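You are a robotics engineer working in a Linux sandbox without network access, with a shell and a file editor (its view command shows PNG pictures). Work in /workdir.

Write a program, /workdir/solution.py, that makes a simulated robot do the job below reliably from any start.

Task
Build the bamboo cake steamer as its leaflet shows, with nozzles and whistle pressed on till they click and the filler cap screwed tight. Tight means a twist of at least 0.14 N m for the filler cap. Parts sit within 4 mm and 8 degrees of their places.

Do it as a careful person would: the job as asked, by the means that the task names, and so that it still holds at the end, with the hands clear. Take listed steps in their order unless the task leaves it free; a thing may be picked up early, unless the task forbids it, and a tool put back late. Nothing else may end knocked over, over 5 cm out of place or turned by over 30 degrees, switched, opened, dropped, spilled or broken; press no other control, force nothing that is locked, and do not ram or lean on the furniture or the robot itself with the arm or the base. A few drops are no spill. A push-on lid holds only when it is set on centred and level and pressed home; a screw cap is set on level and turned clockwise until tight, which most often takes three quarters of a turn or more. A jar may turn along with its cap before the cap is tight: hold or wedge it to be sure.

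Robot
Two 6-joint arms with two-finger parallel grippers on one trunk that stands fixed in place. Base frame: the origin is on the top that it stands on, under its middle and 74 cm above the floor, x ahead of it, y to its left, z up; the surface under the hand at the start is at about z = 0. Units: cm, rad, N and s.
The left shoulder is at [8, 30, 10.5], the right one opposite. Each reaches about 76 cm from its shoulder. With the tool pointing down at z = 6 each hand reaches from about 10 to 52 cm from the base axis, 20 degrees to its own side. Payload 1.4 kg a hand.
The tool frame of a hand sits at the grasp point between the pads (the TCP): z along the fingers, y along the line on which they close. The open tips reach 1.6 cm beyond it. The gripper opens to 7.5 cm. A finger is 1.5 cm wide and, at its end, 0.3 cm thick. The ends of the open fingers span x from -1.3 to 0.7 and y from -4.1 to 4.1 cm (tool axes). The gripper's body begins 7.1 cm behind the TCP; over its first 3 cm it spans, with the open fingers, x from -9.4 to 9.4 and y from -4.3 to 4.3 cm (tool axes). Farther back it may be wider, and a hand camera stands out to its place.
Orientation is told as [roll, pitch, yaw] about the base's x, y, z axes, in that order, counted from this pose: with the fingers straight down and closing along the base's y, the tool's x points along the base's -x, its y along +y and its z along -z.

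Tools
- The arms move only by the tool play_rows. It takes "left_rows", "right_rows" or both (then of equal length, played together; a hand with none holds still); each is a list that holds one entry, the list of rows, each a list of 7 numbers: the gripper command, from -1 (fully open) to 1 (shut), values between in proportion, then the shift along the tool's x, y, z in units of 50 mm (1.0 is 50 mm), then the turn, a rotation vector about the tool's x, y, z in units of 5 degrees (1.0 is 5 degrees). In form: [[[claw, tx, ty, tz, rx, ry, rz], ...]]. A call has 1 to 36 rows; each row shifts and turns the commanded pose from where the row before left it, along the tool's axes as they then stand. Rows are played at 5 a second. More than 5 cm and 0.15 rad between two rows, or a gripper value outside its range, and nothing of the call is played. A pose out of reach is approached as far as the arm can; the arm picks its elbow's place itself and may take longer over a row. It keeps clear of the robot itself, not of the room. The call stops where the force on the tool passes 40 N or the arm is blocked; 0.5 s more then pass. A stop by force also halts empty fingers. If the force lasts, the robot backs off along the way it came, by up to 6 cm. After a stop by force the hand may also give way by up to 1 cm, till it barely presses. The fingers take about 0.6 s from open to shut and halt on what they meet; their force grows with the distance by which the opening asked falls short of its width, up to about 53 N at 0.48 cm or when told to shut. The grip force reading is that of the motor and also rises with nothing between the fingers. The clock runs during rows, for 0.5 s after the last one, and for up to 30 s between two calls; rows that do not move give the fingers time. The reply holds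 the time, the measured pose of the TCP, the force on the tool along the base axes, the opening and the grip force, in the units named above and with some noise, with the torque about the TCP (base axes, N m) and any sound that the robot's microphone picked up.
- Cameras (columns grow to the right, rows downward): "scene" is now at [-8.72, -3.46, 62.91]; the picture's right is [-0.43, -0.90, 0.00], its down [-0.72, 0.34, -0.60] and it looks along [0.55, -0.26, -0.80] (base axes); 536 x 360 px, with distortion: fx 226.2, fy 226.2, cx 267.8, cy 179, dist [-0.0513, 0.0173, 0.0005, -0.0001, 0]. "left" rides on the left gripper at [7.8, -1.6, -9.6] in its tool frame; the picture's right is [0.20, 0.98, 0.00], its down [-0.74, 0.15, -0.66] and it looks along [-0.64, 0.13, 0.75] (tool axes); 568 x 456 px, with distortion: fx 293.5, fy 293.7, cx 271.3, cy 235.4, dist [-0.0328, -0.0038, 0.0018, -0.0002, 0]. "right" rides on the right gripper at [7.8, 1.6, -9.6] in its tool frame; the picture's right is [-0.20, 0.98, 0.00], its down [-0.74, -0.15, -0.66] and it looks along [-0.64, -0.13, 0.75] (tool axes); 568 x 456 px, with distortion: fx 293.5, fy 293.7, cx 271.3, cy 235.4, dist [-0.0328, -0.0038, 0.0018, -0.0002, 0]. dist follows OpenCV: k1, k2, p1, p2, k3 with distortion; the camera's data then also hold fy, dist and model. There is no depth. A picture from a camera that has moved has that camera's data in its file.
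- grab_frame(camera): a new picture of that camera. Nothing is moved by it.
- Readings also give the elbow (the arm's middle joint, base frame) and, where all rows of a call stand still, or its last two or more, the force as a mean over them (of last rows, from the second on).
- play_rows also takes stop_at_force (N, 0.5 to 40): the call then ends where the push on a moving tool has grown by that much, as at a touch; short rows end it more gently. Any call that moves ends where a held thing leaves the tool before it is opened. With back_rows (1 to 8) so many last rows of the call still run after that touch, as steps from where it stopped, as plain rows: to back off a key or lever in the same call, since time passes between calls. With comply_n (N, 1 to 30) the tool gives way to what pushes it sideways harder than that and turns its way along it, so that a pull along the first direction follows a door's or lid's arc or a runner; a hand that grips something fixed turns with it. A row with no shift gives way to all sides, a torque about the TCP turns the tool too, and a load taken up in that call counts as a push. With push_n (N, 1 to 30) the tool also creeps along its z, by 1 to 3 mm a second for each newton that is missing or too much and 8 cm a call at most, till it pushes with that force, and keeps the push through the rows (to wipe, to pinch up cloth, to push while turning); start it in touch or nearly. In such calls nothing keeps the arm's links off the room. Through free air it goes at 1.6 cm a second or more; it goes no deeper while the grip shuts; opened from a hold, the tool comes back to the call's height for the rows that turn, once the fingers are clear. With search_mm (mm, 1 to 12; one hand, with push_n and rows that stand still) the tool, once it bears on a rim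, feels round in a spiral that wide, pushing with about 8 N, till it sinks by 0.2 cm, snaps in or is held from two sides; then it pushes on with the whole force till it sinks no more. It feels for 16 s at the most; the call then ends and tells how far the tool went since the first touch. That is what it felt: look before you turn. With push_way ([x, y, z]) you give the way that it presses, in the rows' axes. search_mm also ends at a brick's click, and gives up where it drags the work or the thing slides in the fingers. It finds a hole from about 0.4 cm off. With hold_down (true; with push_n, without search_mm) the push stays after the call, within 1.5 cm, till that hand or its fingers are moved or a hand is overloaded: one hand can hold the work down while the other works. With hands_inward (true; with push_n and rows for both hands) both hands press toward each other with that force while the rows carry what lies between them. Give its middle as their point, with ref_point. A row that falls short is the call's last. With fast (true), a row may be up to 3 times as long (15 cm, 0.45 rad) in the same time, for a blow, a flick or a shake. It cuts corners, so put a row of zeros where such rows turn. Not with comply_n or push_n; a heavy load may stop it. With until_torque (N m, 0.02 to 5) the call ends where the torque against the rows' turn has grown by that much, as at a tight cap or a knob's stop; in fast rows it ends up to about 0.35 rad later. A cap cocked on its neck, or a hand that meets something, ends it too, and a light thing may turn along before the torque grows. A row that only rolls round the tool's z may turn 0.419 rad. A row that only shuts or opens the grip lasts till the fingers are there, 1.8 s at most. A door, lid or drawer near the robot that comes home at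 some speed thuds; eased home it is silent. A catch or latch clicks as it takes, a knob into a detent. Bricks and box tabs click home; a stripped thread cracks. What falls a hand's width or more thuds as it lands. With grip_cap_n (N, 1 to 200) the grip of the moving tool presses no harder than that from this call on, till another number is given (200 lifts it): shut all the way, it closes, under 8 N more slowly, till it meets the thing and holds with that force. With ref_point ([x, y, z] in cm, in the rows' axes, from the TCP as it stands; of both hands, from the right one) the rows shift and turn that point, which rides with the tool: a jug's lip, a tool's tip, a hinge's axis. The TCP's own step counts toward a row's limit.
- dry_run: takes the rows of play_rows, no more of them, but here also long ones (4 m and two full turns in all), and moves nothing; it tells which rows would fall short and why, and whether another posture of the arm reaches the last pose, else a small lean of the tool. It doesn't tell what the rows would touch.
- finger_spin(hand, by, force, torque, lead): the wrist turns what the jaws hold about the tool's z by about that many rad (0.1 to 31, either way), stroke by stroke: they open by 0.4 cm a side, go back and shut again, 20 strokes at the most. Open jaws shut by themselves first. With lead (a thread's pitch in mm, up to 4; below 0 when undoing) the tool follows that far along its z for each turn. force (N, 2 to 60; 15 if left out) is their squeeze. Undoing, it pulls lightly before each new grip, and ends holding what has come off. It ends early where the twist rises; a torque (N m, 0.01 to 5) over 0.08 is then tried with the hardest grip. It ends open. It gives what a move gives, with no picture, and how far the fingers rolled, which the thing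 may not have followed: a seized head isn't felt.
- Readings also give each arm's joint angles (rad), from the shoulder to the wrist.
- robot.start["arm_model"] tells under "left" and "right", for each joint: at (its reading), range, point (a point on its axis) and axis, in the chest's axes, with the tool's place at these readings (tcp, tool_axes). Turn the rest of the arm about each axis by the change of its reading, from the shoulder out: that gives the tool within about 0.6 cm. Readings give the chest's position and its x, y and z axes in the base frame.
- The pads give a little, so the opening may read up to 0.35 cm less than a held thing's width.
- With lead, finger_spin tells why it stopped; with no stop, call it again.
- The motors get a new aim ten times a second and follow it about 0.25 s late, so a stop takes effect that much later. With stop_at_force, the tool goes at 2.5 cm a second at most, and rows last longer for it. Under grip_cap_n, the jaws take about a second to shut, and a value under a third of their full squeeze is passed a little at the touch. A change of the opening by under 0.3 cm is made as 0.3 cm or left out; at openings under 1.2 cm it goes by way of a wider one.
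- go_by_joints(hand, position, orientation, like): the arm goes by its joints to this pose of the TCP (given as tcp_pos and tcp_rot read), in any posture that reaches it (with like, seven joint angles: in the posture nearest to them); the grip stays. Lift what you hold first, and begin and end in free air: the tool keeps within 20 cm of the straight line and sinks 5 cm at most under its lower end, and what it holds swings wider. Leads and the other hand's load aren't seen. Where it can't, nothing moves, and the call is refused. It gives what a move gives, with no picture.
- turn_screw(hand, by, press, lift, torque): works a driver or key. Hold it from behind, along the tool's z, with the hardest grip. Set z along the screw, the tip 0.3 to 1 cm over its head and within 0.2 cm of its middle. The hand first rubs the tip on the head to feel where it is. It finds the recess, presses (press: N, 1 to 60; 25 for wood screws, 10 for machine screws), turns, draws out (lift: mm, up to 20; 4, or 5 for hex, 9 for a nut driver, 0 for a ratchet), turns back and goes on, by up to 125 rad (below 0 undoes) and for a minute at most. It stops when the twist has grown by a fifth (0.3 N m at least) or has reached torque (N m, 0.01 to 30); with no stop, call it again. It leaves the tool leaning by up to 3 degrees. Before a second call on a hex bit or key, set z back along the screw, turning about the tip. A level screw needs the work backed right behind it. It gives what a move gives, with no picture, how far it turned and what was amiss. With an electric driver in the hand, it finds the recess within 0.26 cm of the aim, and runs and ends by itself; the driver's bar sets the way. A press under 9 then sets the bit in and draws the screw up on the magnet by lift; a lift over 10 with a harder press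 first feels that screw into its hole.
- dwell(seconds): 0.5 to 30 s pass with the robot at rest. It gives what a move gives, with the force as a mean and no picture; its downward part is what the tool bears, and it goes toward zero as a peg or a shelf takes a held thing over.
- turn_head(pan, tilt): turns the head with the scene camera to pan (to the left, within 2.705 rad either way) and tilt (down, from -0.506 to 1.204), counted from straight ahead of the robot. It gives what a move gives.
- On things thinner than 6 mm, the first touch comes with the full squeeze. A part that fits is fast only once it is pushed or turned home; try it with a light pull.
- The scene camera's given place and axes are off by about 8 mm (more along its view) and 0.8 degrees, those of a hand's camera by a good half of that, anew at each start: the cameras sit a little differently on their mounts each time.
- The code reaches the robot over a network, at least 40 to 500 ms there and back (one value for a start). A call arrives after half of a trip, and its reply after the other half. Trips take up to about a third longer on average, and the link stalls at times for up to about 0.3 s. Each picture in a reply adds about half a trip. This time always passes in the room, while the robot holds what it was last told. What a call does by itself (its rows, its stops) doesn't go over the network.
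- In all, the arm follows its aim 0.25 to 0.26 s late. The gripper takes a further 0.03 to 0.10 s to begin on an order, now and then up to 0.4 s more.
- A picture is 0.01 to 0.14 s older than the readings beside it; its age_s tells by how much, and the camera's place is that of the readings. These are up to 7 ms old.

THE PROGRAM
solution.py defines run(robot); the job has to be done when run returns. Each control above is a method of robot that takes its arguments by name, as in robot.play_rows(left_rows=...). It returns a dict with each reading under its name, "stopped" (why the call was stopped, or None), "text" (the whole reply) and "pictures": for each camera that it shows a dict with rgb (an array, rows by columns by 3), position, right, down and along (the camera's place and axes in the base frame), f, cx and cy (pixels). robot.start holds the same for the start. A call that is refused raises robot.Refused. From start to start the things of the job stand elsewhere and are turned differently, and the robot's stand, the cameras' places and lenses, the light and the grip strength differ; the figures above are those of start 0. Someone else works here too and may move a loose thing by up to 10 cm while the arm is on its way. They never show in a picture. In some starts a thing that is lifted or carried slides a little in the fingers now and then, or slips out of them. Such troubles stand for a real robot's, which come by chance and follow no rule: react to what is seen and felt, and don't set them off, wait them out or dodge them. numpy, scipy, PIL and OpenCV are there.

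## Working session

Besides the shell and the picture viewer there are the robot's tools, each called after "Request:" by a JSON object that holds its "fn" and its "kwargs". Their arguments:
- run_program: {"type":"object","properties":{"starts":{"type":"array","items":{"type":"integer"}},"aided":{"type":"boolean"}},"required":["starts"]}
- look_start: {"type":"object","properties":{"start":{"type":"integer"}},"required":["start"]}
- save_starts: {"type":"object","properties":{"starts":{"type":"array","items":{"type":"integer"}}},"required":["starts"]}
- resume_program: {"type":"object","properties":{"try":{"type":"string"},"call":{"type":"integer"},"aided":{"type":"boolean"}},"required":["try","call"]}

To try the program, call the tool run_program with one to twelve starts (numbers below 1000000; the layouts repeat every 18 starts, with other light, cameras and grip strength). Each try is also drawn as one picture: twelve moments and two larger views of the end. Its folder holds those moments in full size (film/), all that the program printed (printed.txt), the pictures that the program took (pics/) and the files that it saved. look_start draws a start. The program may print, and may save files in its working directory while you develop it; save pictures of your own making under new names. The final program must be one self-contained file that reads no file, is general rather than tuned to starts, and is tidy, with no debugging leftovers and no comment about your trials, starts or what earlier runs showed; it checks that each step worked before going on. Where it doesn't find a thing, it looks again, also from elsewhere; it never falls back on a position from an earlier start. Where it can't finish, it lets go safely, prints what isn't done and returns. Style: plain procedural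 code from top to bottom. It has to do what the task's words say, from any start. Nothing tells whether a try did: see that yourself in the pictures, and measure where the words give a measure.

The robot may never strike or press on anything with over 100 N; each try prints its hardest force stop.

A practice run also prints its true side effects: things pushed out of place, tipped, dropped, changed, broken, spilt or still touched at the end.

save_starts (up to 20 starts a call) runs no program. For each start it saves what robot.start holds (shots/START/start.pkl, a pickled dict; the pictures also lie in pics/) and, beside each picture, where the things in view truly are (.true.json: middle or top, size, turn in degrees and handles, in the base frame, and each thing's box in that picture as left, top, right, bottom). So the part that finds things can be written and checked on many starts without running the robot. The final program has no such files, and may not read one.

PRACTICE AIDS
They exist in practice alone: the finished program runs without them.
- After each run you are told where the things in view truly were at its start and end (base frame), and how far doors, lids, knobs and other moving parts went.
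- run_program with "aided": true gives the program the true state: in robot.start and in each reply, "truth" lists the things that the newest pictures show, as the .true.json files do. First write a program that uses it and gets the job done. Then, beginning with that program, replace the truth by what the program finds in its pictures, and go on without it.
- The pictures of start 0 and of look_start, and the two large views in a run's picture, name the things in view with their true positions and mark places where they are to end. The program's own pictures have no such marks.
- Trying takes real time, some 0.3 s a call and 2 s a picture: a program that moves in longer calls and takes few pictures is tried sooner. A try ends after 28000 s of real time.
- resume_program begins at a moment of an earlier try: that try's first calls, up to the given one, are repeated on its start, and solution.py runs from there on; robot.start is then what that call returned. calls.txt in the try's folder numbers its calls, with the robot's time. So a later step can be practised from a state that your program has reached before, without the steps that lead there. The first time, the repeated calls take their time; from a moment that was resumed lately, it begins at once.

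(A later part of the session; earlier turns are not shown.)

```bash
cd /workdir && cat src/f_motion.py
```

```text
# ---------------------------------------------------------------- moving the arms

FULL_OPENING = 7.5
TOO_HARD = 60
WRIST_MOTOR = 6.3
FINGER_BALLS = 16
SHELF_HEIGHT = 48
ROW_UNITS = np.repeat([5, 5 * DEG], 3)


class Setback(Exception):
    """A step did not work out and has to be tried anew."""


def other_arm(job, arm):
    return job.arms["left" if arm.hand == "right" else "right"]


def note(job, reply):
    for arm in job.arms.values():
        take_reading(job, arm, tool_reading(reply, arm.hand))
        arm.opening = reply[arm.hand + "_opening"]
        arm.force = np.array(reply.get(arm.hand + "_mean force", reply[arm.hand + "_force"]))
    job.clicked |= "snap" in str(reply.get("heard"))
    return reply


def play(job, arm, commands, **options):
    """Takes an arm through commanded poses, one a row, and gives the last reply."""
    rows = []
    for pose in commands:
        step = step_between(np.eye(4), inverse(arm.command) @ pose)
        count = int(max(length(step[:3]) / 4.9, length(step[3:]) / 0.148)) + 1
        rows += [[float(arm.claw), *map(float, step / count / ROW_UNITS)]] * count
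        arm.command = pose
    for first in range(0, len(rows), 36):
        try:
            reply = note(job, job.robot.play_rows(**{arm.hand + "_rows": [rows[first:first + 36]]}, **options))
        except job.robot.Refused:
            arm.command = arm.reading
            raise Setback("the robot refused a move") from None
        if cut_short(reply) or "push_n" in options:
            arm.command = arm.reading
            break
    return reply


def cut_short(reply):
    return reply["stopped"] or "out of reach" in reply["text"]


def set_opening(job, arm, opening, **options):
    arm.claw = 1 - 2 * min(opening, FULL_OPENING) / FULL_OPENING
    return play(job, arm, [arm.command] * 3, **options)


def glide(job, arm, poses, **options):
    """Takes the tool through true poses, one a row, allowing for how far it now trails its command."""
    steps = [step_between(arm.reading, reading_for(arm, pose)) for pose in poses]
    return play(job, arm, [nudged(arm.command, step) for step in steps], **options)


def shift(job, arm, goal, pace=1.2, rest=1, **options):
    """Moves the tool straight to a true pose."""
    start = where(arm.tool)
    step = step_between(start, goal)
    count = int(max(length(step[:3]) / pace, length(step[3:]) / 0.08)) + 1
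    return glide(job, arm, [nudged(start, step * min(i / count, 1)) for i in range(1, count + rest + 1)], **options)


def strain(arm, poses):
    """0 for poses that the arm reaches with ease, over TOO_HARD for those that it does not reach."""
    joints, reach = true_joints(arm, poses)
    joints = joints - arm.wrist.errors[:6]
    room = np.minimum(joints - JOINT_LOW, JOINT_HIGH - joints).min(-1)
    return TOO_HARD * (np.clip((0.15 - room) / 0.12, 0, 9) ** 4 + np.clip((3 - reach) / 2.4, 0, 9) ** 4)


def hand_balls(arm, opening):
    """Balls (x, y, z, radius) that cover the fingers, the gripper and its camera."""
    finger = np.array([(0.2, 0.1, 1.1, 0.45), (-0.6, 0.1, 0.6, 0.45), (0.2, 0.2, -0.6, 0.55), (-2, 0.1, -1, 0.55),
                       (0, 0.7, -2.8, 0.8), (-3.8, 0.2, -3, 0.7), (-0.3, 1.3, -5.2, 1.3), (-5.5, 0.6, -5.5, 1.2)])
    body = [(x, y, -8, 1.8) for x in (-0.3, -4, -7.8) for y in (-3, 0, 3)]
    body += [(-4.4, 0, -12, 4), (-4.4, 0, -16.6, 4.5), (4, arm.mount[1, 3] / 2, -13, 1.5)]
    camera = np.r_[arm.mount[:3, 3] - arm.mount[:3, 2], 2.2]
    return np.vstack([(finger + (0, opening / 2, 0, 0)) * (1, side, 1, 1) for side in (-1, 1)] + [body, camera])


def load_balls(part):
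    form = SHAPES[part.kind]
    if part.kind in LARGE:
        rim = form.edges[::5, :3]
        points, radius = np.vstack([rim, rim * (1, 1, 0), rim[::2] * (0.5, 0.5, 0)]), 0.2
    else:
        points, radius = np.outer(np.linspace(0.6 * form.radius, form.height - 1, 3), UP), form.radius
    return np.c_[apply(part.pose, points), np.full(len(points), radius)]


def gap_to_rod(points, start, end):
    along = np.clip(np.sum((points - start) * (end - start), -1) / np.sum((end - start) ** 2, -1), 0, 1)
    return length(points - start - along[..., None] * (end - start))


def crowding(job, arm, poses, balls, margin, but, other_tool):
    """For each tool pose, how much nearer than the margin the arm comes to the things, the walls, the shelf over
    the bench, the other arm and itself."""
    _, links, directions = arm_chain(true_joints(arm, poses)[0])
    links[..., 4, :] += WRIST_MOTOR * directions[..., 4, :]
    links = apply(arm.foot.pose, links)
    points = np.concatenate([apply(poses, balls[:, :3]), links[..., 2:5, :]], -2)
    radii = np.r_[balls[:, 3], 5, 4.5, 3.8]
    x, y, z = np.moveaxis(points, -1, 0)
    gaps = [gap_to(form, pose, points) for form, pose in standing_things(job, but)]
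    gaps += [z, y - job.floor.right - 1.5, job.floor.back + 0.3 * z - x]
    gaps += 3 * [np.maximum(job.floor.back - 6 - x, SHELF_HEIGHT - z)]
    gaps.append(np.min([gap_to_rod(points, start, end) - radius - 1.7
                        for start, end, radius in arm_rods(other_arm(job, arm), other_tool)], 0))
    gaps = [np.min(gap - radii, -1) for gap in gaps]
    own = gap_to_rod(points[..., :-3, :], links[..., 1:2, :], links[..., 2:3, :]) - 5.5
    gaps.append(np.min(own - radii[:-3], -1))
    return np.sum(np.clip(margin - np.array(gaps), 0, None) ** 2, 0)


def ways_up(arm, pose):
    """Joint angles for poses ever higher above this one, drawn in and tilted as far as the reach asks."""
    out = unit((pose[:3, 3] - arm.foot.pose[:3, 3]) * (1, 1, 0))
    ease = np.arange(12.0)
    low, high = JOINT_LOW + arm.wrist.errors[:6] + 0.12, JOINT_HIGH + arm.wrist.errors[:6] - 0.12
    ways = [true_joints(arm, pose)[0]]
    for height, inward in ((3, 0), (6, 0), (10, 0), (14, 0), (19, 0), (0, 10), (15, 10)):
        poses = pose_of(pose[:3, 3] + height * UP - np.outer(inward + 0.7 * ease, out),
                        turn(np.outer(4 * DEG * ease, np.cross(out, UP))) @ pose[:3, :3])
        ways.append(np.clip(true_joints(arm, poses[np.argmin(strain(arm, poses) + 0.3 * ease)])[0], low, high))
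    return ways


def route(job, arm, goal):
    """Joint angles, closely spaced, along a short way to the goal that keeps clear of everything."""
    start = where(arm.tool)
    hand = hand_balls(arm, arm.opening if arm.held else FULL_OPENING)
    balls = np.vstack([hand, load_balls(arm.held)]) if arm.held else hand
    ups, downs = ways_up(arm, start), ways_up(arm, goal)

    def cost(first, last, count):
        joints = np.linspace(first, last, count, axis=-2)
        poses = arm.foot.pose @ arm_chain(joints)[0]
        steps = np.diff(poses[..., :3, 3], axis=-2)
        way = length(steps).sum(-1) + 6 * length(last - first)
        near = crowding(job, arm, poses, balls, 3, [arm.held], where(other_arm(job, arm).tool)).mean(-1)
        low = np.sum(np.clip(11 - poses[..., 1:, 2, 3], 0, None) * length(steps[..., :2]), -1)
        return way * (1 + 2 * near) + 0.25 * low

    ups, downs = np.array(ups), np.array(downs)
    costs = cost(ups[0], ups, 7)[:, None] + cost(ups[:, None], downs, 22) + cost(downs, downs[0], 7)
    up, down = np.unravel_index(costs.argmin(), costs.shape)
    corners = [ups[0], ups[up], downs[down], downs[0]]
    return np.vstack([np.linspace(first, last, 60) for first, last in zip(corners, corners[1:])])


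def travel(job, arm, goal, opening=FULL_OPENING, pace=3.5):
    """Moves the tool through free air to a true pose."""
    arm.goal, joints = goal, route(job, arm, goal)
    poses = arm.foot.pose @ arm_chain(joints)[0]
    turns = length(turn_vector(poses[1:, :3, :3] @ np.swapaxes(poses[:-1, :3, :3], 1, 2)))
    effort = np.r_[0, np.cumsum(np.maximum(length(np.diff(poses[:, :3, 3], axis=0)), 30 * turns) / pace)]
    count = int(effort[-1]) + 3
    speeds = np.minimum(np.minimum(np.arange(count) + 1, count - np.arange(count)), 3)
    marks = np.cumsum(speeds) / speeds.sum() * effort[-1]
    joints = np.transpose([np.interp(marks, effort, angles) for angles in joints.T])
    commands = [reading_for(arm, pose) for pose in arm.foot.pose @ arm_chain(joints)[0]]
    if length(arm.force) < 3 and length(step_between(arm.command, arm.reading) * (1, 1, 1, 20, 20, 20)) > 0.5:
        arm.command = arm.reading
    if not arm.held:
        arm.claw = 1 - 2 * opening / FULL_OPENING
    if cut_short(play(job, arm, commands + commands[-1:] * 2)):
        raise Setback("a move was cut short")
    if length(arm.command[:3, 3] - arm.reading[:3, 3]) > 1.2:
        raise Setback("the arm fell short of its goal")


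def rest_pose(job, arm, swing=None):
    if swing is None:
        swing = 115 * DEG if arm.hand == "left" else -85 * DEG if job.floor.right < -76 else 0.0
    reach = 42 if swing > 90 * DEG else 34
    return pose_of(arm.foot.pose[:3, 3] + (reach * np.cos(swing), reach * np.sin(swing), 27), tool_axes(swing, 35 * DEG))


def park(job, arm, swing=None):
    """Takes a hand up and away from the work."""
    goal = rest_pose(job, arm, swing)
    if length(goal[:3, 3] - where(arm.tool)[:3, 3]) > 5:
        travel(job, arm, goal)


def call_on(job, arm):
    """Gives the bench to one arm."""
    job.busy = arm
    park(job, other_arm(job, arm))


YAWS = np.arange(-180, 180, 10) * DEG


def heading_to(arm, point):
    way = point - arm.foot.pose[:3, 3]
    return np.arctan2(way[..., 1], way[..., 0])


def awkwardness(job, arm, poses, opening, but=(), margin=1.3, aside=0.0):
    """How badly tool poses suit the arm and the things about them. Best are those that are turned by aside from
    the arm and unlike any at which it met with a setback."""
    twist = wrapped(yaw_of(poses) - heading_to(arm, poses[..., :3, 3]) - aside)
    near = crowding(job, arm, poses, hand_balls(arm, opening), margin, but, rest_pose(job, other_arm(job, arm)))
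    costs = strain(arm, poses) + twist**2 + 12 * near
    for pose in arm.setbacks:
        apart = (poses - pose)[..., :3, :] ** 2
        costs = costs + np.exp(-apart[..., 3].sum(-1) / 50) * (4 + 10 * np.exp(-apart[..., :3].sum((-1, -2)) / 0.6))
    return costs


def viewpoint(job, arm, point, aside=0.0):
    """How badly the best view of a point suits an arm, and the tool pose for it."""
    leans, rolls, nods, spans = [grid.ravel() for grid in np.meshgrid(
        np.arange(-5, 46, 10) * DEG, np.arange(-100, 101, 20) * DEG, np.array([15, 27, 40]) * DEG, [22, 27, 34])]
    axes = tool_axes(heading_to(arm, point) + 0 * leans, leans) @ turn(np.outer(-rolls, UP))
    sights = arm.mount[:3, 3] + spans[:, None] * np.c_[-np.sin(nods), 0 * nods, np.cos(nods)]
    poses = pose_of(point - np.einsum("nij,nj->ni", axes, sights), axes)
    eyes = (poses @ arm.mount)[:, :3, 3]
    hidden = np.any([hidden_by(*thing, eyes, point) for thing in standing_things(job)], 0)
    costs = awkwardness(job, arm, poses, FULL_OPENING, (), 3.5, aside) + 15 * hidden + 0.3 * (spans - 22)
    costs += 3 * abs(nods - 27 * DEG) + 3 * abs(leans - 15 * DEG) + 2 * np.clip(11 - poses[:, 2, 3], 0, None) ** 2
    return costs.min(), poses[costs.argmin()]


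def look_at(job, arms, point, aside=0.0, wanted=None):
    """Looks at a point with the hand that gets the best view of it. None if it is beyond all these arms."""
    arm = min(arms, key=lambda arm: viewpoint(job, arm, point, aside)[0] + 3 * (arm is not job.busy))
    cost, pose = viewpoint(job, arm, point, aside)
    if cost > 40:
        return None
    call_on(job, arm)
    travel(job, arm, pose)
    return look(job, arm.hand, wanted)
```

```bash
cd /workdir && cat src/g_handling.py
```

```text
# ---------------------------------------------------------------- handling the parts

PAD = np.array([0.0, 0.0, 0.9])
TILTS = np.arange(10, 41, 5) * DEG
STEEP_TILTS = np.arange(-60, 61, 4) * DEG


def leaflet_step(base, places, height, width, depth, push, yaws=(0.0,)):
    """On which part and where on it a part goes, at which height it is held and how wide it is there,
    how deep it goes onto or into its seat, and how hard it is pushed to make it enter."""
    return Record(base=base, poses=[upright(place, yaw) for place in places for yaw in yaws],
                  height=height, width=width, depth=depth, push=push)


STEPS = {
    "deck": leaflet_step("boiler", [UP * DECK_SEAT], 3.1, 2.7, 0.8, 5, yaws=(0.0, np.pi)),
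    "whistle": leaflet_step("deck", [WHISTLE_AT], 4.1, 2.06, 0.9, 5),
    "cap": leaflet_step("deck", [NECK_AT + UP * 0.65], 1.7, 3.84, 0.45, 6),
    "nozzle": leaflet_step("deck", STUBS_AT, 2.5, 1.58, 1.1, 18),
    "rod": leaflet_step("deck", [HOLDER_AT], 7.4, 2.66, 2.85, 5),
    "cup": leaflet_step("nozzle", [UP * 1.65], 2.3, 4.7, 1.55, 5),
    "tube": leaflet_step("cup", [UP * 1.9], 4.9, 3.88, 1.2, 3),
    "stopper": leaflet_step("tube", [UP * 5.38], 2.65, 1.48, 0.85, 3),
}
WIDEST_AT = {"whistle": 4.1, "cap": 1.5, "nozzle": 1.0, "rod": 7.4, "cup": 2.3, "tube": 4.7, "stopper": 1.2}
CLICKING = ("whistle", "nozzle")
PROBES = 0.19 * np.array([(0, 0), (-1, 0), (0, 1), (1, 0), (0, -1), (-2, 0), (-1, 1), (-1, -1), (1.6, 0.6)])


def grip_width(part):
    """A part that has fallen over is held where it is widest."""
    return 2 * SHAPES[part.kind].radius if part.fallen else STEPS[part.kind].width


def open_for(part):
    return min(grip_width(part) + 2.6, FULL_OPENING)


def before(grip):
    """Where the hand stops for a last look on its way to a grip."""
    yaw = yaw_of(grip)
    return pose_of(np.stack([-2 * np.cos(yaw), -2 * np.sin(yaw), 3.8 + 0 * yaw], -1)) @ grip


def holds(kind, yaws=YAWS, tilts=TILTS):
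    """The ways to hold a part, as tool poses in the part's frame, by tilt and yaw."""
    axes = tool_axes(*np.meshgrid(yaws, tilts))
    middle = np.r_[KNOB_AT[:2] if kind == "deck" else (0, 0), STEPS[kind].height]
    return pose_of(middle - axes @ PAD, axes)


def taking_costs(job, arm, part, hold):
    poses = where(part) @ hold
    costs = sum(awkwardness(job, arm, pose, open_for(part), [part]) for pose in (poses, before(poses)))
    tilts = np.arccos(-poses[..., 2, 2])
    return costs / 2 + strain(arm, raised(poses, 3)) + ((tilts - 18 * DEG) / (12 * DEG)) ** 2


def setting_costs(job, arm, kind, poses):
    """How badly these tool poses suit for setting a part down."""
    step = STEPS[kind]
    return awkwardness(job, arm, poses, step.width + 1, [arm.held]) + strain(arm, raised(poses, step.depth + 1.8))


def grips(arm, part):
    return abs(arm.opening - grip_width(part) + 0.15) < 0.4


def check_hold(arm):
    if not grips(arm, arm.held):
        raise Setback(f"the {arm.held.kind} has slipped out of the fingers")


def close_on(job, arm, part, grip):
    """Brings the open fingers round a part and shuts them."""
    shift(job, arm, grip)
    if length(where(arm.tool)[:3, 3] - grip[:3, 3]) > 0.15 and length(arm.force) < 6:
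        shift(job, arm, grip)
    if length(where(arm.tool)[:3, 3] - grip[:3, 3]) < 0.45:
        set_opening(job, arm, 0)
    if not grips(arm, part):
        set_opening(job, arm, open_for(part))
        shift(job, arm, before(grip))
        add_doubt(job, part, drift(part))
        raise Setback(f"the fingers did not get round the {part.kind}")


def take(job, arm, part, hold):
    """Picks a part up, after a look at it from close by."""
    call_on(job, arm)
    planned, cost = where(part) @ hold, taking_costs(job, arm, part, hold)
    travel(job, arm, before(planned), open_for(part))
    look(job, arm.hand, part)
    if part.kind not in LARGE:
        part.pose = min(part.pose @ upright((0, 0, 0), np.arange(360) * DEG),
                        key=lambda pose: length(step_between(planned, where(part.parent) @ pose @ hold)[3:]))
    moved = length(step_between(planned, where(part) @ hold) * (1, 1, 1, 4, 4, 4))
    if part.lost or moved > 1.5 or taking_costs(job, arm, part, hold) > cost + 15:
        raise Setback(f"things have changed round the {part.kind}")
    if moved > 0.5:
        shift(job, arm, before(where(part) @ hold))
    close_on(job, arm, part, where(part) @ hold)
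    part.origin = None if part.parent else Record(base=None, pose=where(part))
    pose = inverse(where(arm.tool)) @ where(part)
    pose[1, 3] -= (pose @ hold)[1, 3]
    put(job, part, arm.tool, where(arm.tool) @ pose, doubt(0.1, 0.3, 1.5, 1.5))
    arm.held = part
    shift(job, arm, raised(where(arm.tool), 3.4))
    check_hold(arm)


def carrying(part, place, height=0.0):
    """The tool pose with which the held part is this high over a place."""
    return raised(place, height) @ inverse(part.pose)


def place_of(seat):
    return where(seat.base) @ seat.pose


def height_over(part, seat):
    return (where(part) - place_of(seat))[2, 3]


def aim_for(job, seat):
    """A seat's place made level and, where a stack has play, drawn toward the plumb line of its stub."""
    point = place_of(seat)[:3, 3]
    if seat.base and seat.base.kind in ("cup", "tube"):
        ways = (apply((where(job.deck) + place_of(job.deck.seat)) / 2, STUBS_AT) - point) * (1, 1, 0)
        point = point + unit(min(ways, key=length)) * min(length(ways).min(), 0.15)
    return upright(point, yaw_of(place_of(seat)))


def line_up(job, arm, seat, depth):
    """Brings the held part to just above its seat, by pictures of both. Gives its place, turned to suit the hand."""
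    part = arm.held
    if not known(seat.base):
        raise Setback("the steamer is not where it was")
    spins = upright((0, 0, 0), np.zeros(1) if part.kind in LARGE else YAWS)
    spin = spins[setting_costs(job, arm, part.kind, carrying(part, place_of(seat) @ spins)).argmin()]
    travel(job, arm, carrying(part, place_of(seat) @ spin, depth + 1.8), pace=2 if part.kind in LARGE else 3)
    for _ in range(5):
        check_hold(arm)
        add_doubt(job, part, doubt(0.02, 0.2, 0.5, 0.5))
        look(job, arm.hand, job.deck if rides_on(seat.base, job.deck) else None)
        if not known(seat.base):
            raise Setback("the steamer is not where it was")
        place = aim_for(job, seat) @ spin
        miss = step_between(where(part), raised(place, depth + 0.7))
        if length(miss[:3]) < 0.3 and length(miss[3:]) * SHAPES[part.kind].radius < 0.25:
            return place
        shift(job, arm, carrying(part, place, depth + (0.7 if length(miss[:2]) < 1 else 1.8)))
    raise Setback(f"the {part.kind} could not be lined up")


def lower(job, arm, place, depth):
    """Lowers the held part till it touches."""
    part = arm.held
    for height in (0.55, 0.45, 0.4):
        shift(job, arm, carrying(part, place, depth + height))
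        if length((where(part) - place)[:2, 3]) < 0.05:
            break
    shift(job, arm, carrying(part, place, -0.6), pace=0.25, rest=0, stop_at_force=4)
    check_hold(arm)


def downward(arm):
    return [float(value) for value in -where(arm.tool)[2, :3]]


def press(job, arm, force):
    """Presses straight down and eases off again."""
    play(job, arm, [arm.command] * 10, push_n=force, push_way=downward(arm))
    play(job, arm, [arm.command] * 7, push_n=1, push_way=downward(arm))
    check_hold(arm)


def feel_for_seat(job, arm, seat, place):
    """Lowers the held part at a place, and then a little beside it, till it sinks into its seat."""
    part, step = arm.held, STEPS[arm.held.kind]
    for probe in PROBES:
        lower(job, arm, pose_of(turn(UP * yaw_of(where(arm.tool)))[:, :2] @ probe) @ place, step.depth)
        if height_over(part, seat) > 0.3 or part is job.cap:
            press(job, arm, step.push)
        if height_over(part, seat) < min(0.68 * step.depth, 0.55) or job.clicked:
            return True
        shift(job, arm, raised(where(arm.tool), 0.7))
    return False


def seat_part(job, arm, seat):
    """Sets the held part on its seat and pushes it home. False if it stays too high or does not click."""
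    kind, job.clicked = arm.held.kind, False
    if not feel_for_seat(job, arm, seat, line_up(job, arm, seat, STEPS[kind].depth)):
        return False
    for force in (18, 25, 30):
        if kind in CLICKING and not job.clicked:
            press(job, arm, force)
    return job.clicked or kind not in CLICKING


def let_go(job, arm, seat):
    """Opens the fingers a little, draws back and looks at the part that was set down."""
    part = arm.held
    pose = upright(np.r_[(where(part) + place_of(seat))[:2, 3] / 2, place_of(seat)[2, 3]], yaw_of(where(part)))
    put(job, part, seat.base, pose, doubt(0.15, 0.1, 6 / max(SHAPES[part.kind].radius, 3), 1))
    arm.held = None
    set_opening(job, arm, STEPS[part.kind].width + 1)
    shift(job, arm, raised(where(arm.tool), 3))
    look(job, arm.hand)


def sits(part, seat):
    """Whether a part is, by the pictures, on its seat."""
    pose = inverse(place_of(seat)) @ where(part)
    lean = lean_of(pose)
    return length(pose[:2, 3]) < 0.4 and lean < 7 * DEG and pose[2, 3] + 0.6 * lean * SHAPES[part.kind].radius < 0.4


def set_down(job, arm, seat):
    """Sets the held part on a seat, or on the bench for a seat with no base, and lets go of it."""
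    part = arm.held
    if seat.base is None:
        lower(job, arm, line_up(job, arm, seat, 0), 0)
        return let_go(job, arm, seat)
    for _ in range(3):
        if seat_part(job, arm, seat):
            break
        shift(job, arm, raised(where(arm.tool), STEPS[part.kind].depth + 1.8 - height_over(part, seat)))
        add_doubt(job, part, drift(part))
    else:
        raise Setback(f"the {part.kind} does not go home")
    let_go(job, arm, seat)
    if part.kind in CLICKING:
        put(job, part, seat.base, place_of(seat), doubt(0.02, 0.02, 0.3, 0.3))
    elif part.seen is False:
        lose(job, part)
    if part.lost or not sits(part, seat):
        raise Setback(f"the {part.kind} does not sit right")
    part.seat = seat
    if part is job.deck:
        boiler, deck = where(job.boiler), where(part)
        put(job, part, None, upright(np.r_[deck[:2, 3], DECK_SEAT], yaw_of(deck)), doubt(0.3, 0.03, 0.1, 1))
        put(job, job.boiler, part, boiler, doubt(0.1, 0.03, 0.1, 0.5))


def let_fall(job, arm):
    """Opens a hand whose part has slipped out or is to find its own rest, and draws back."""
    part, arm.held = arm.held, None
    lose(job, part)
    part.fallen = True
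    part.pose[2, 3] = resting(part.kind, part.pose[:3, :3], 0)[2, 3]
    set_opening(job, arm, arm.opening + 1.2)
    shift(job, arm, raised(where(arm.tool), 3.6))


def steep_costs(job, arm, part, poses):
    """How badly tool poses suit that may be tilted so far that the gripper's body nears the ground."""
    body = hand_balls(arm, 0)[FINGER_BALLS:]
    lowest = np.min(apply(poses, body[:, :3])[..., 2] - body[:, 3], -1)
    costs = awkwardness(job, arm, poses, open_for(part), [part], margin=0.9) + strain(arm, raised(poses, 3.6))
    return costs + 30 * np.clip(TRAY_RIM + 0.6 - lowest, 0, None) ** 2


def righting_hold(job, arm, part):
    """The cost of an arm's best grip on a fallen part, as much from its top as can be, and that grip."""
    pose = where(part)
    yaws = YAWS if lean_of(pose) > 165 * DEG else np.arctan2(pose[1, 2], pose[0, 2]) + np.array([0, np.pi])
    axes = tool_axes(*np.meshgrid(yaws, STEEP_TILTS)).reshape(-1, 3, 3)
    poses = pose_of(apply(pose, UP * WIDEST_AT[part.kind]) - axes @ PAD, axes)
    poses[:, 2, 3] += max(ground_height(job, pose[None, :3, 3])[0] + 1.2 - apply(poses[0], PAD)[0, 2], 0)
    from_top = np.arccos(np.clip(-axes[:, :, 2] @ pose[:3, 2], -1, 1))
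    costs = steep_costs(job, arm, part, poses) + strain(arm, before(poses)) + np.maximum(from_top / DEG, 25) / 4
    return costs.min(), inverse(pose) @ poses[costs.argmin()]


def righting_place(job, arm):
    """Where to set a fallen part that is held: upright if the hand can turn it so far, else lying as near to
    upright as can be, with its top toward the arm."""
    part, form = arm.held, SHAPES[arm.held.kind]
    spot = spare_place(job, part, [arm]).pose[:3, 3]
    tilts = STEEP_TILTS + np.arctan2(-part.pose[0, 2], -part.pose[2, 2]) % (4 * DEG)
    axes = tool_axes(*np.meshgrid(YAWS, tilts)).reshape(-1, 3, 3) @ part.pose[:3, :3]
    places = pose_of(spot) @ resting(part.kind, axes, WIDEST_AT[part.kind])
    rests = np.array([0] + FALLEN_LEANS[part.kind]) * DEG
    topple = (lean_of(places)[:, None] - rests) * form.height / form.pieces[0].rings[:2, 0].max()
    costs = np.min(8 * topple**2 + 14 * rests, 1) + steep_costs(job, arm, part, carrying(part, places))
    costs += 4 * axes[:, :, 2] @ unit(spot - arm.foot.pose[:3, 3])
    job.cost = costs.min()  # DEV
    return places[costs.argmin()]


def set_upright(job, arm):
    part = arm.held
    add_doubt(job, part, doubt(0.15, 0.1, 3, 3))
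    look(job, arm.hand)
    place = righting_place(job, arm)
    travel(job, arm, carrying(part, place, 2.5), pace=3)
    lower(job, arm, place, 0)
    let_fall(job, arm)
    look(job, arm.hand)


def stand_up(job, part):
    """Picks a fallen part up and sets it on its foot, or nearer to that."""
    arm = min(job.arms.values(), key=lambda arm: righting_hold(job, arm, part)[0])
    cost, hold = righting_hold(job, arm, part)
    if cost > 2 * TOO_HARD:
        lose(job, part)
        raise Setback(f"no arm gets at the fallen {part.kind}")
    take(job, arm, part, hold)
    set_upright(job, arm)


def widest_stroke(job, arm, place):
    """The longest clockwise row of tool poses in which the arm can hold a cap at this place."""
    poses = place @ holds("cap", heading_to(arm, place[:3, 3]) - yaw_of(place) - 0.125 * np.arange(-14, 15))
    costs = awkwardness(job, arm, poses, STEPS["cap"].width + 1.4, [job.cap], margin=0.9)
    costs += strain(arm, before(poses)) / 3 + strain(arm, raised(poses, 3)) / 3
    rows = [poses[tilt, list(run)] for tilt in range(len(TILTS))
            for free, run in itertools.groupby(range(poses.shape[1]), lambda i: costs[tilt, i] < 10) if free]
    return max(rows, key=len, default=[])


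def tighten(job):
    """Screws the cap down stroke by stroke, till it holds against a twist well over the one asked for."""
    neck = pose_of(NECK_AT + UP * 0.25)
    arm = max(job.arms.values(), key=lambda arm: len(widest_stroke(job, arm, where(job.deck) @ neck)) + 6 * (arm is job.busy))
    stroke = widest_stroke(job, arm, where(job.deck) @ neck)
    if len(stroke) < 6:
        raise Setback("no arm can turn the cap")
    stroke = inverse(where(job.deck)) @ stroke
    call_on(job, arm)
    travel(job, arm, before(where(job.deck) @ stroke[0]), STEPS["cap"].width + 1.4)
    planned = where(job.cap)
    look(job, arm.hand, job.deck)
    if job.deck.lost or length((where(job.cap) - planned)[:3, 3]) > 1:
        raise Setback("the steamer is not where it was")
    for _ in range(3 + 150 // (len(stroke) - 3)):
        close_on(job, arm, job.cap, where(job.deck) @ stroke[0])
        push = dict(push_n=4, push_way=downward(arm))
        if glide(job, arm, where(job.deck) @ stroke[1:-2], until_torque=0.3, **push)["stopped"]:
            middle = where(job.deck) @ neck
            onward = middle @ upright((0, 0, 0), -0.07 * np.array([1, 2, 3, 3])) @ inverse(middle) @ where(arm.tool)
            job.tight = glide(job, arm, onward, **push)[arm.hand + "_moment"][2] > 0.32 and grips(arm, job.cap)
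        set_opening(job, arm, STEPS["cap"].width + 1.4)
        add_doubt(job, job.cap, doubt(0, 0.2, 0, 0))
        if job.tight:
            job.cap.seat.pose = pose_of(NECK_AT)
            put(job, job.cap, job.deck, place_of(job.cap.seat), doubt(0.05, 0.3, 1, 1))
            break
        reached = np.argmin(abs(wrapped(yaw_of(where(job.deck) @ stroke) - yaw_of(where(arm.tool)))))
        glide(job, arm, raised(where(job.deck) @ stroke[reached::-1], 0.5))
    shift(job, arm, raised(where(arm.tool), 3))
    look(job, arm.hand)
    if not (job.tight and sits(job.cap, job.cap.seat)):
        job.tight, job.cap.seat = False, None
        raise Setback("the cap does not screw down")
```

```bash
cd /workdir && cat src/h_job.py; cat dev/trace.py; cat dev/x3.py
```

```text
# ---------------------------------------------------------------- the job

HANDOVER = 8
MOST_SETBACKS = 25
MOST_SETBACKS = 10  # DEV

# How far from an arm's foot each kind of part is set on the deck with ease.
EASY_REACH = {"whistle": 48, "cap": 43, "nozzle": 48, "rod": 44, "cup": 48, "tube": 46, "stopper": 42}
STEAMER_ROOM = Record(pieces=[], blocks=[box((-12.7, 12.7), (-7.7, 7.7), (0, 8.3)), box((-12, 12), (-6, 6), (0, 16.5))])


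def parts_of(job, kind):
    return [part for part in job.parts if part.kind == kind]


def survey(job):
    """Looks at the bench from above, with the arms out of the way."""
    for arm in sorted(job.arms.values(), key=lambda arm: arm is not job.busy):
        park(job, arm)
    return look(job, "scene")


def first_sight(job):
    """Learns the cameras' mounts and colour casts, and the lie of the bench, from the pictures at the start."""
    start = job.robot.start["pictures"]
    pads = np.array(list(itertools.product((-2, -1, 0), (-3.9, 3.9), (-4, -3, -2, -1))), float)
    for hand, arm in job.arms.items():
        view = make_view(job, hand, start[hand])
        measure_fingers(job, view)
        learn_cast(job, view, apply(where(arm.tool), pads), "finger")
    learn_cast(job, make_view(job, "scene", start["scene"]), FLOOR_CELLS[12:40:2, 65:135:2].reshape(-1, 3), "bench")
    job.overviews.append(make_view(job, "scene", start["scene"]))
    map_floor(job)


def sees(job, arm, kind, aside):
    """Has a hand look at the parts of a kind, or at their tray. True if it makes out one of them."""
    places = [where(part)[:3, 3] for part in parts_of(job, kind) if not part.lost]
    if not places and kind in job.floor.tray_of:
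        places = FLOOR_CELLS[job.floor.tray_of[kind]]
    if len(places) == 0 or not look_at(job, [arm], np.mean(places, 0) + UP * SHAPES[kind].height, aside):
        return False
    return any(part.seen for part in parts_of(job, kind))


def get_bearings(job):
    """Finds the parts from above, then has each hand look at them from several sides to learn its arm's errors."""
    for arm in job.arms.values():
        park(job, arm, arm.joints[0] if arm.hand == "left" else min(arm.joints[0], 0))
    park(job, job.arms["left"])
    for swing in (0.0, 55 * DEG):
        if any(part.lost for part in job.parts):
            park(job, job.arms["right"], swing)
            look(job, "scene")
    for hand, subjects in (("left", ("deck", "boiler")), ("right", ("stopper", "boiler"))):
        arm = job.arms[hand]
        for kind, aside in zip(np.repeat(subjects, 2), (0.0, 0.6, 0.6, -0.6)):
            if not sees(job, arm, kind, aside):
                survey(job)
                sees(job, arm, kind, aside / 2)
        set_opening(job, arm, 2.5)
        measure_fingers(job, look(job, hand))
    map_floor(job)
    job.oriented = True


def hunt(job, part):
    """Looks for a lost part from above, then with the hands: first near where it was and where the head cannot see."""
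    part.hunted = True
    spots = FLOOR_CELLS[::3, ::3][job.floor.bench[::3, ::3]]
    spots = spots[(spots[:, 0] < job.floor.back + 3) & (room_at(job, spots, [part]) > 1.5)] + 2 * UP
    apart = length(spots[:, None] - spots)
    overview = survey(job)
    odds = np.where(unhidden(job, overview, spots), 1.0, 6.0)
    odds += np.minimum(np.sum(length(spots[:, None] - likely_spots(job, overview, part, np.eye(4))) < 4, 1), 20)
    odds *= np.exp(-(length(spots - where(job.boiler)[:3, 3]) / 35) ** 2)
    if part.pose[:3, 3].any():
        odds *= 1 + 30 * np.exp(-(length((spots - where(part)[:3, 3])[:, :2]) / 11) ** 2)
    for _ in range(16):
        if not part.lost:
            return
        best = np.argmax(odds * (np.exp(-(apart / 7) ** 2) @ odds))
        view = look_at(job, job.arms.values(), spots[best], job.chance.uniform(-0.8, 0.8))
        odds[apart[best] < 5] *= 0.3
        if view:
            odds[unhidden(job, view, spots) & (length(spots - where(view.camera)[:3, 3]) < 35)] *= 0.2


def reach_cost(job, pose):
    """How hard the arms would find it to build on a deck at this pose, handing parts over where they must."""
    total = 0
    for kind, easy in EASY_REACH.items():
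        places = {"whistle": [WHISTLE_AT], "cap": [NECK_AT], "rod": [HOLDER_AT]}.get(kind, STUBS_AT)
        for part, place in zip(parts_of(job, kind), apply(pose, places)):
            spans = np.array([length((place - foot)[:2]) for foot in ARM_FOOT.values()])
            fetch = np.array([length(where(part)[:3, 3] - foot) * (not part.lost) for foot in ARM_FOOT.values()])
            total += np.min(np.clip((fetch - 50) / 4, 0, 2) + ((spans - np.clip(spans, 22, easy)) / 4) ** 2)
    return total


def free_seats(job, kind):
    step = STEPS[kind]
    taken = [part.seat for part in parts_of(job, kind) if part.seat]
    return [Record(base=base, pose=pose, cost=reach_cost(job, where(base) @ pose) if kind == "deck" else 0)
            for base in parts_of(job, step.base) for pose in step.poses
            if not any(seat.base is base and np.allclose(seat.pose, pose) for seat in taken)]


def spare_place(job, part, arms):
    """A free, level place within the reach of these arms."""
    radius = SHAPES[part.kind].radius
    level = [cv2.distanceTransform(cells.astype(np.uint8), cv2.DIST_L2, 5) for cells in (job.floor.bare, job.floor.trays)]
    spots = FLOOR_CELLS[np.maximum(*level) > min(radius + 2.5, np.max(level) - 1)]
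    spots[:, 2] = TRAY_FLOOR * on_map(job.floor.trays, spots)
    spans = np.array([length(spots - arm.foot.pose[:3, 3]) for arm in arms])
    costs = np.sum((spans - np.clip(spans, 24, 38)) ** 2, 0) / 30 + 9 * (spots[:, 0] < 9)
    costs += np.clip(radius + 6 - room_at(job, spots, [part]), 0, None) ** 2 + length(spots - where(part)[:3, 3]) / 30
    return Record(base=None, pose=upright(spots[costs.argmin()], yaw_of(where(part))))


def plan(job, parts, seats):
    """Chooses the next part, its seat, the arm and the grip. No seat: the other arm has to take the part over."""
    kind, arms = parts[0].kind, list(job.arms.values())
    taking = np.array([[taking_costs(job, arm, part, holds(kind)) for part in parts] for arm in arms])
    setting = np.array([[setting_costs(job, arm, kind, place_of(seat) @ holds(kind)) + seat.cost
                         for seat in seats] for arm in arms])
    if kind != "deck":
        setting = setting.min(-1, keepdims=True)
    direct = taking[:, :, None] + setting[:, None]
    relayed = taking[:, :, None] + setting[::-1].min((-1, -2), keepdims=True)[:, None] + HANDOVER
    costs = np.minimum(direct, relayed) + np.reshape([arm is not job.busy for arm in arms], (2, 1, 1, 1, 1))
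    table = costs.min((0, 3, 4))
    part, seat = min(zip(*linear_sum_assignment(np.minimum(table, 3 * TOO_HARD))), key=lambda pair: table[pair])
    if table[part, seat] - seats[seat].cost > 2 * TOO_HARD:
        if parts[part].parent is None:
            lose(job, parts[part])
        raise Setback(f"no arm gets the {kind} to its place")
    arm, tilt, yaw = np.unravel_index(costs[:, part, seat].argmin(), costs[:, part, seat].shape)
    choice = arm, part, seat, tilt, yaw
    job.cost = table[part, seat]  # DEV
    return arms[arm], parts[part], holds(kind)[tilt, yaw], seats[seat] if direct[choice] < relayed[choice] else None


def fit(job, kind):
    """Brings one more part of this kind to its seat, or nearer to it."""
    loose = [part for part in parts_of(job, kind) if part.seat is None and known(part)]
    if not loose:
        raise Setback(f"a {kind} is nowhere to be seen")
    arm, part, hold, seat = plan(job, [part for part in loose if part.parent] or loose, free_seats(job, kind))
    if part is job.deck:
        planned = where(job.boiler)
        look_at(job, [arm], planned[:3, 3] + UP * BOILER_SIZE[2], wanted=job.boiler)
        if job.boiler.lost or length(step_between(planned, where(job.boiler))) > 1.5:
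            raise Setback("the boiler is not where it was")
    take(job, arm, part, hold)
    if part is job.deck:
        look(job, "scene")
    set_down(job, arm, seat or spare_place(job, part, job.arms.values()))


def hemmed_in(job, part):
    """Whether a part stands so near the boiler that the steamer, once it has grown, would bar every grip on it."""
    if part.parent or part.lost or part.kind in LARGE or gap_to(STEAMER_ROOM, where(job.boiler), part.pose[:3, 3]) > 10:
        return False
    for arm in job.arms.values():
        hold, balls = holds(part.kind), hand_balls(arm, open_for(part))
        gaps = gap_to(STEAMER_ROOM, where(job.boiler), apply(part.pose @ hold, balls[:, :3])) - balls[:, 3]
        if np.any((gaps.min(-1) > 0.5) & (taking_costs(job, arm, part, hold) < 25)):
            return False
    return True


def move_aside(job, part):
    part.cleared = True
    arms = list(job.arms.values())
    costs = np.array([taking_costs(job, arm, part, holds(part.kind)) for arm in arms])
    arm, tilt, yaw = np.unravel_index(costs.argmin(), costs.shape)
    if costs.min() < TOO_HARD:
        take(job, arms[arm], part, holds(part.kind)[tilt, yaw])
        set_down(job, arms[arm], spare_place(job, part, arms))


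def free_hands(job):
    """Puts back what a hand still holds after a setback."""
    for arm in job.arms.values():
        if arm.held and not grips(arm, arm.held):
            let_fall(job, arm)
        elif arm.held and arm.held.fallen:
            set_upright(job, arm)
        elif arm.held:
            set_down(job, arm, arm.held.origin or spare_place(job, arm.held, [arm]))


def still_to_do(job):
    """What the leaflet still asks for, in its order."""
    tasks = []
    for kind in STEPS:
        tasks += [kind for part in parts_of(job, kind) if part.seat is None]
        tasks += ["tightening"] * (kind == "cap" and not job.tight)
    return tasks


def next_step(job):
    task = still_to_do(job)[0]
    free_hands(job)
    if not job.oriented:
        get_bearings(job)
    for part in job.parts:
        if part.lost and (not part.hunted or part.kind in (task, *LARGE)):
            hunt(job, part)
    if not known(job.boiler):
        raise Setback("the boiler is nowhere to be seen")
    for part in known_parts(job):
        if part.fallen:
            return stand_up(job, part)
    for part in job.parts:
        if not part.cleared and part.kind not in (task, "whistle") and hemmed_in(job, part):
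            move_aside(job, part)
    if task == "tightening":
        tighten(job)
    else:
        fit(job, task)


def stand_back(job):
    free_hands(job)
    survey(job)


def works(action, job):
    try:
        action(job)
    except Setback as setback:
        print("Setback:", setback)
        if job.busy:
            job.busy.setbacks.append(job.busy.goal)
        return False
    return True


def build(job):
    setbacks = 0
    while still_to_do(job) and setbacks < MOST_SETBACKS:
        if not works(next_step, job):
            setbacks += 1
            works(stand_back, job)
    for _ in range(3):
        if works(stand_back, job):
            break


def run(robot):
    job = new_job(robot)
    first_sight(job)
    build(job)
    tasks = still_to_do(job)
    print("Not done: " + ", ".join(tasks) if tasks else "The steamer is built.")


# ================= DEV TRACE (not part of the final program)
import pickle as _pk, time as _tm, traceback as _tb, copy as _cp
np.set_printoptions(precision=2, suppress=True, linewidth=250)
cv2.setNumThreads(1)
_S = Record(n=0, out=None, job=None, truth=None, log=[], depth=0, fits=[], clock=0)
_KIND = {'steamer boiler':'boiler','steam deck':'deck','sieve cup':'cup','bamboo tube':'tube','tube stopper':'stopper','push rod':'rod','steam nozzle':'nozzle','filler cap':'cap','steam whistle':'whistle'}
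def say(*a): print(' '*_S.depth + ' '.join(map(str, a)), file=_S.out, flush=True)
def _p(T): return '(%.2f %.2f %.2f y%.0f l%.1f)' % (*T[:3,3], yaw_of(T)/DEG, min(lean_of(T), np.pi-lean_of(T))/DEG if 0 else lean_of(T)/DEG)
class _Robot:
    def __init__(s, r): s._r = r; s.start = r.start; s.Refused = r.Refused
    def __getattr__(s, name):
        def call(**k):
            _S.n += 1
            try: r = getattr(s._r, name)(**k)
            except Exception as e:
                say('#%d %s REFUSED %s' % (_S.n, name, e)); _S.log.append((name, k, str(e))); raise
            _S.truth = r.get('truth', _S.truth); _S.clock = r.get('clock', _S.clock)
            q = dict(r); q['pictures'] = {c: {a: b for a, b in p.items() if a != 'rgb'} for c, p in (r.get('pictures') or {}).items()}
            _S.log.append((name, k, q))
            if name != 'grab_frame':
                h = k.get('hand') or ('left' if 'left_rows' in k else 'right'); rows = k.get(h+'_rows', [[]])[0]
                extra = {a: b for a, b in r.items() if a not in _S.keys and 'mean force' not in a and 'allow' not in a and a != 'truth' and not a.startswith('stopped')}
                say('#%d t%.0f %s %s n%d %s' % (_S.n, _S.clock, name[:4], h[0], len(rows), {a: b for a, b in k.items() if 'rows' not in a and a != 'push_way'} or ''), r.get(h+'_tcp_pos'),
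                    'F', r.get(h+'_force'), 'M', r.get(h+'_moment'), 'o', r.get(h+'_opening'), 'g', r.get(h+'_grip_force'), (r['stopped'] or '').replace('the force on the tool changed by as much as was asked', 'TOUCH').split('; the commanded')[0], extra or '')
            return r
        return call
def _wrap(name, pre=None, post=None):
    if name not in globals(): return
    f = globals()[name]
    def g(*a, **k):
        if pre: pre(*a, **k)
        _S.depth += bool(pre)
        try: r = f(*a, **k)
        except Setback as e:
            if not hasattr(e, 'told'): e.told = 1; say('SETBACK', e)
            raise
        finally: _S.depth -= bool(pre)
        if post: post(r, *a, **k)
        return r
    globals()[name] = g
def _ck(job):
    r, job.robot = job.robot, None; o, job.overviews = job.overviews, []
    _pk.dump(job, open('ck_%d.pkl' % _S.n, 'wb')); job.robot = r; job.overviews = o
def _id(job, part): return part.kind[:3] + str([p is part for p in job.parts].index(True))
def _looked(view, job, name, *a, **k):
    say('#%d LOOK %s' % (_S.n, name), ' '.join(_S.fits), 'lost:', [_id(job, p) for p in job.parts if p.lost]); _S.fits = []
    pts = [project(view, apply(where(p), facing_edges(view, SHAPES[p.kind], where(p))[:, :3])).astype(np.float16) for p in job.parts if not p.lost and (name == 'scene' or length(where(p)[:3,3]-where(view.camera)[:3,3]) < 40)]
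    _pk.dump(pts, open('ov_%03d.pkl' % _S.n, 'wb'))
    if _S.truth:
        out = []
        for t in _S.truth if isinstance(_S.truth, list) else _S.truth['things']:
            k = _KIND.get(t['name']); c = [p for p in job.parts if p.kind == k and not p.lost]
            if not c: continue
            mid = lambda p: apply(where(p), UP*SHAPES[k].height/2)[0]
            p = min(c, key=lambda p: length(mid(p)-t['centre']))
            if p.parent is not None or k == 'boiler': out.append('%s d%s z%s T%s' % (_id(job, p), mid(p)-t['centre'], t['foot_top_z'], t['tilt']))
        say('   truth', '; '.join(out))
def _played(r, job, arm, *a, **k):
    d = step_between(arm.command, arm.reading)
    say('     trail', d[:3], d[3:]/DEG, 'tool', _p(where(arm.tool)), 'held ' + _p(where(arm.held)) if arm.held else '')
_wrap('new_job', post=lambda r, *a: setattr(_S, 'job', r))
_wrap('measure', post=lambda m, job, view, part, allowed=None, **k: m and allowed is None and (job.oriented or view.name == 'scene') and _S.fits.append('%s:%d/%d' % (_id(job, part), 100*m.score, m.surprise)))
_wrap('search', post=lambda r, job, view, part, *a: _S.fits.append('%s%s:%d' % ('+' if r else '?', _id(job, part), 100*getattr(part, 'score', 0)) + (_p(where(part)) if r else '')))
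_wrap('look', post=_looked)
_wrap('play', post=_played)
_wrap('fit', pre=lambda job, kind, *a: (say('==== FIT', kind, 'call', _S.n, 'cpu %.0f' % _tm.process_time()), _ck(job)))
_wrap('tighten', pre=lambda job: (say('==== TIGHTEN call', _S.n), _ck(job)), post=lambda r, job: say('rel', _p(job.cap.pose)))
_wrap('take', pre=lambda job, arm, part, hold, *a: say('TAKE', arm.hand, _id(job, part), _p(where(part)), 'grip', _p(where(part) @ hold)))
_wrap('plan', post=lambda r, job, *a: say('plan %.1f' % job.cost, r[3] and _p(where(r[3].base) @ r[3].pose)))
_wrap('hunt', pre=lambda job, part: say('HUNT', _id(job, part)))
_wrap('plan_carry', post=lambda r, job, part, place, *a: say('plan', _id(job, part), '%.1f' % r[0], r[1].hand, _p(place)))
_wrap('line_up', pre=lambda *a: say('LINE UP'), post=lambda r, *a: say('place', _p(r)))
_wrap('lower', pre=lambda *a: say('LOWER'), post=lambda r, job, arm, place, *a: (setattr(_S, 'place', place), say('lowered %.2f' % (where(arm.held)-place)[2,3], (where(arm.held)-place)[:2,3])))
_wrap('press', pre=lambda *a, **k: say('PRESS'), post=lambda r, job, arm, f, **k: say('pressed', f, k or '', '%.2f' % (where(arm.held)-_S.place)[2,3], (where(arm.held)-_S.place)[:2,3], 'click' * job.clicked))
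_wrap('let_go', pre=lambda job, arm, *a: (setattr(_S, 'last', arm.held), say('LET GO')), post=lambda r, *a: say('rel', _p(_S.last.pose)))
_run = run
def run(robot):
    _S.out = open('out.txt', 'w'); _S.keys = set(robot.start) | {'stopped', 'text', 'pictures'}
    t = _tm.time()
    try:
        if RESUME:
            job = _S.job = _pk.load(open(RESUME, 'rb')); job.robot = _Robot(robot); _S.n = int(RESUME.split('_')[-1][:-4]); resumed(job)
        else: _run(_Robot(robot))
    except Exception:
        say(_tb.format_exc()); print('CRASH', _tb.format_exc()[-90:])
    _pk.dump(_S.log, open('log.pkl', 'wb')); _ck(_S.job)
    st = dict(robot.start); st['pictures'] = {c: {a: b for a, b in p.items() if a != 'rgb'} for c, p in (st.get('pictures') or {}).items()}; _pk.dump(st, open('start.pkl', 'wb'))
    say('END calls %d clock %.0f real %.0f cpu %.0f' % (_S.n, _S.clock, _tm.time()-t, _tm.process_time()))
RESUME = None
_wrap('recognise', post=lambda r, job, *a: _S.fits.append('rec%s' % job.trials))
_wrap('works', post=lambda r, action, job: r or say('FAILED', action.__name__))
_wrap('move_aside', pre=lambda job, part: say('==== ASIDE', _id(job, part)))
_wrap('sees', post=lambda r, job, arm, kind, *a: r or say('HUNT: unseen', arm.hand, kind))
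_wrap('stand_up', pre=lambda job, part: (say('==== STANDUP call', _S.n), _ck(job)), post=lambda r, job, part: say('rel', _p(part.pose), 'lost' * part.lost))
_wrap('righting_place', post=lambda r, job, arm: say('rel', _p(r), 'aim cost %.1f' % job.cost, 'tool', _p(carrying(arm.held, r))))
_wrap('next_step'); _wrap('stand_back')
def _drop(job, part, tilt):
    arms = list(job.arms.values())
    costs = np.array([taking_costs(job, arm, part, holds(part.kind)) for arm in arms])
    a, t, y = np.unravel_index(costs.argmin(), costs.shape); arm = arms[a]
    take(job, arm, part, holds(part.kind)[t, y])
    spot = FLOOR_CELLS[job.floor.tray_of['stopper']].mean(0) + (-6, 4, 0) if job.chance.random() < 0.3 else spare_place(job, part, arms).pose[:3, 3]
    yaw = heading_to(arm, spot) + job.chance.uniform(-0.5, 0.5)
    poses = pose_of(spot + UP * (8 + STEPS[part.kind].height), tool_axes(yaw + np.zeros(8), (tilt - 5 * np.arange(8)) * DEG))
    travel(job, arm, poses[np.argmin(awkwardness(job, arm, poses, 3, [part], 2) + np.arange(8))])
    set_opening(job, arm, arm.opening + 1.5); set_opening(job, arm, 0)
    raise Setback('dropped on purpose')
def _recover(job):
    free_hands(job)
    for part in job.parts:
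        if part.lost and not part.hunted or part.lost and part is job.subject: hunt(job, part)
    for part in known_parts(job):
        if part.fallen: return stand_up(job, part)
def build(job):
    job.chance = np.random.default_rng(sum(map(ord, __import__('os').getcwd())))
    get_bearings(job)
    for kind in ['cup', 'cap', 'stopper', 'nozzle', 'whistle', 'rod', 'tube']:
        c = [p for p in parts_of(job, kind) if known(p) and not p.fallen]
        if not c: continue
        part = job.subject = min(c, key=lambda p: min(taking_costs(job, arm, p, holds(kind)).min() for arm in job.arms.values()))
        say('==== DROP', kind, _S.n)
        works(lambda job: _drop(job, part, 85), job); works(stand_back, job)
        for i in range(4):
            if not (part.lost or part.fallen) or part.lost and i > 1 and part.hunted: break
            if not works(_recover, job): works(stand_back, job)
        say('==== RESULT', kind, 'lost' * part.lost, 'fallen' * part.fallen, _p(where(part)))
    works(stand_back, job)
```

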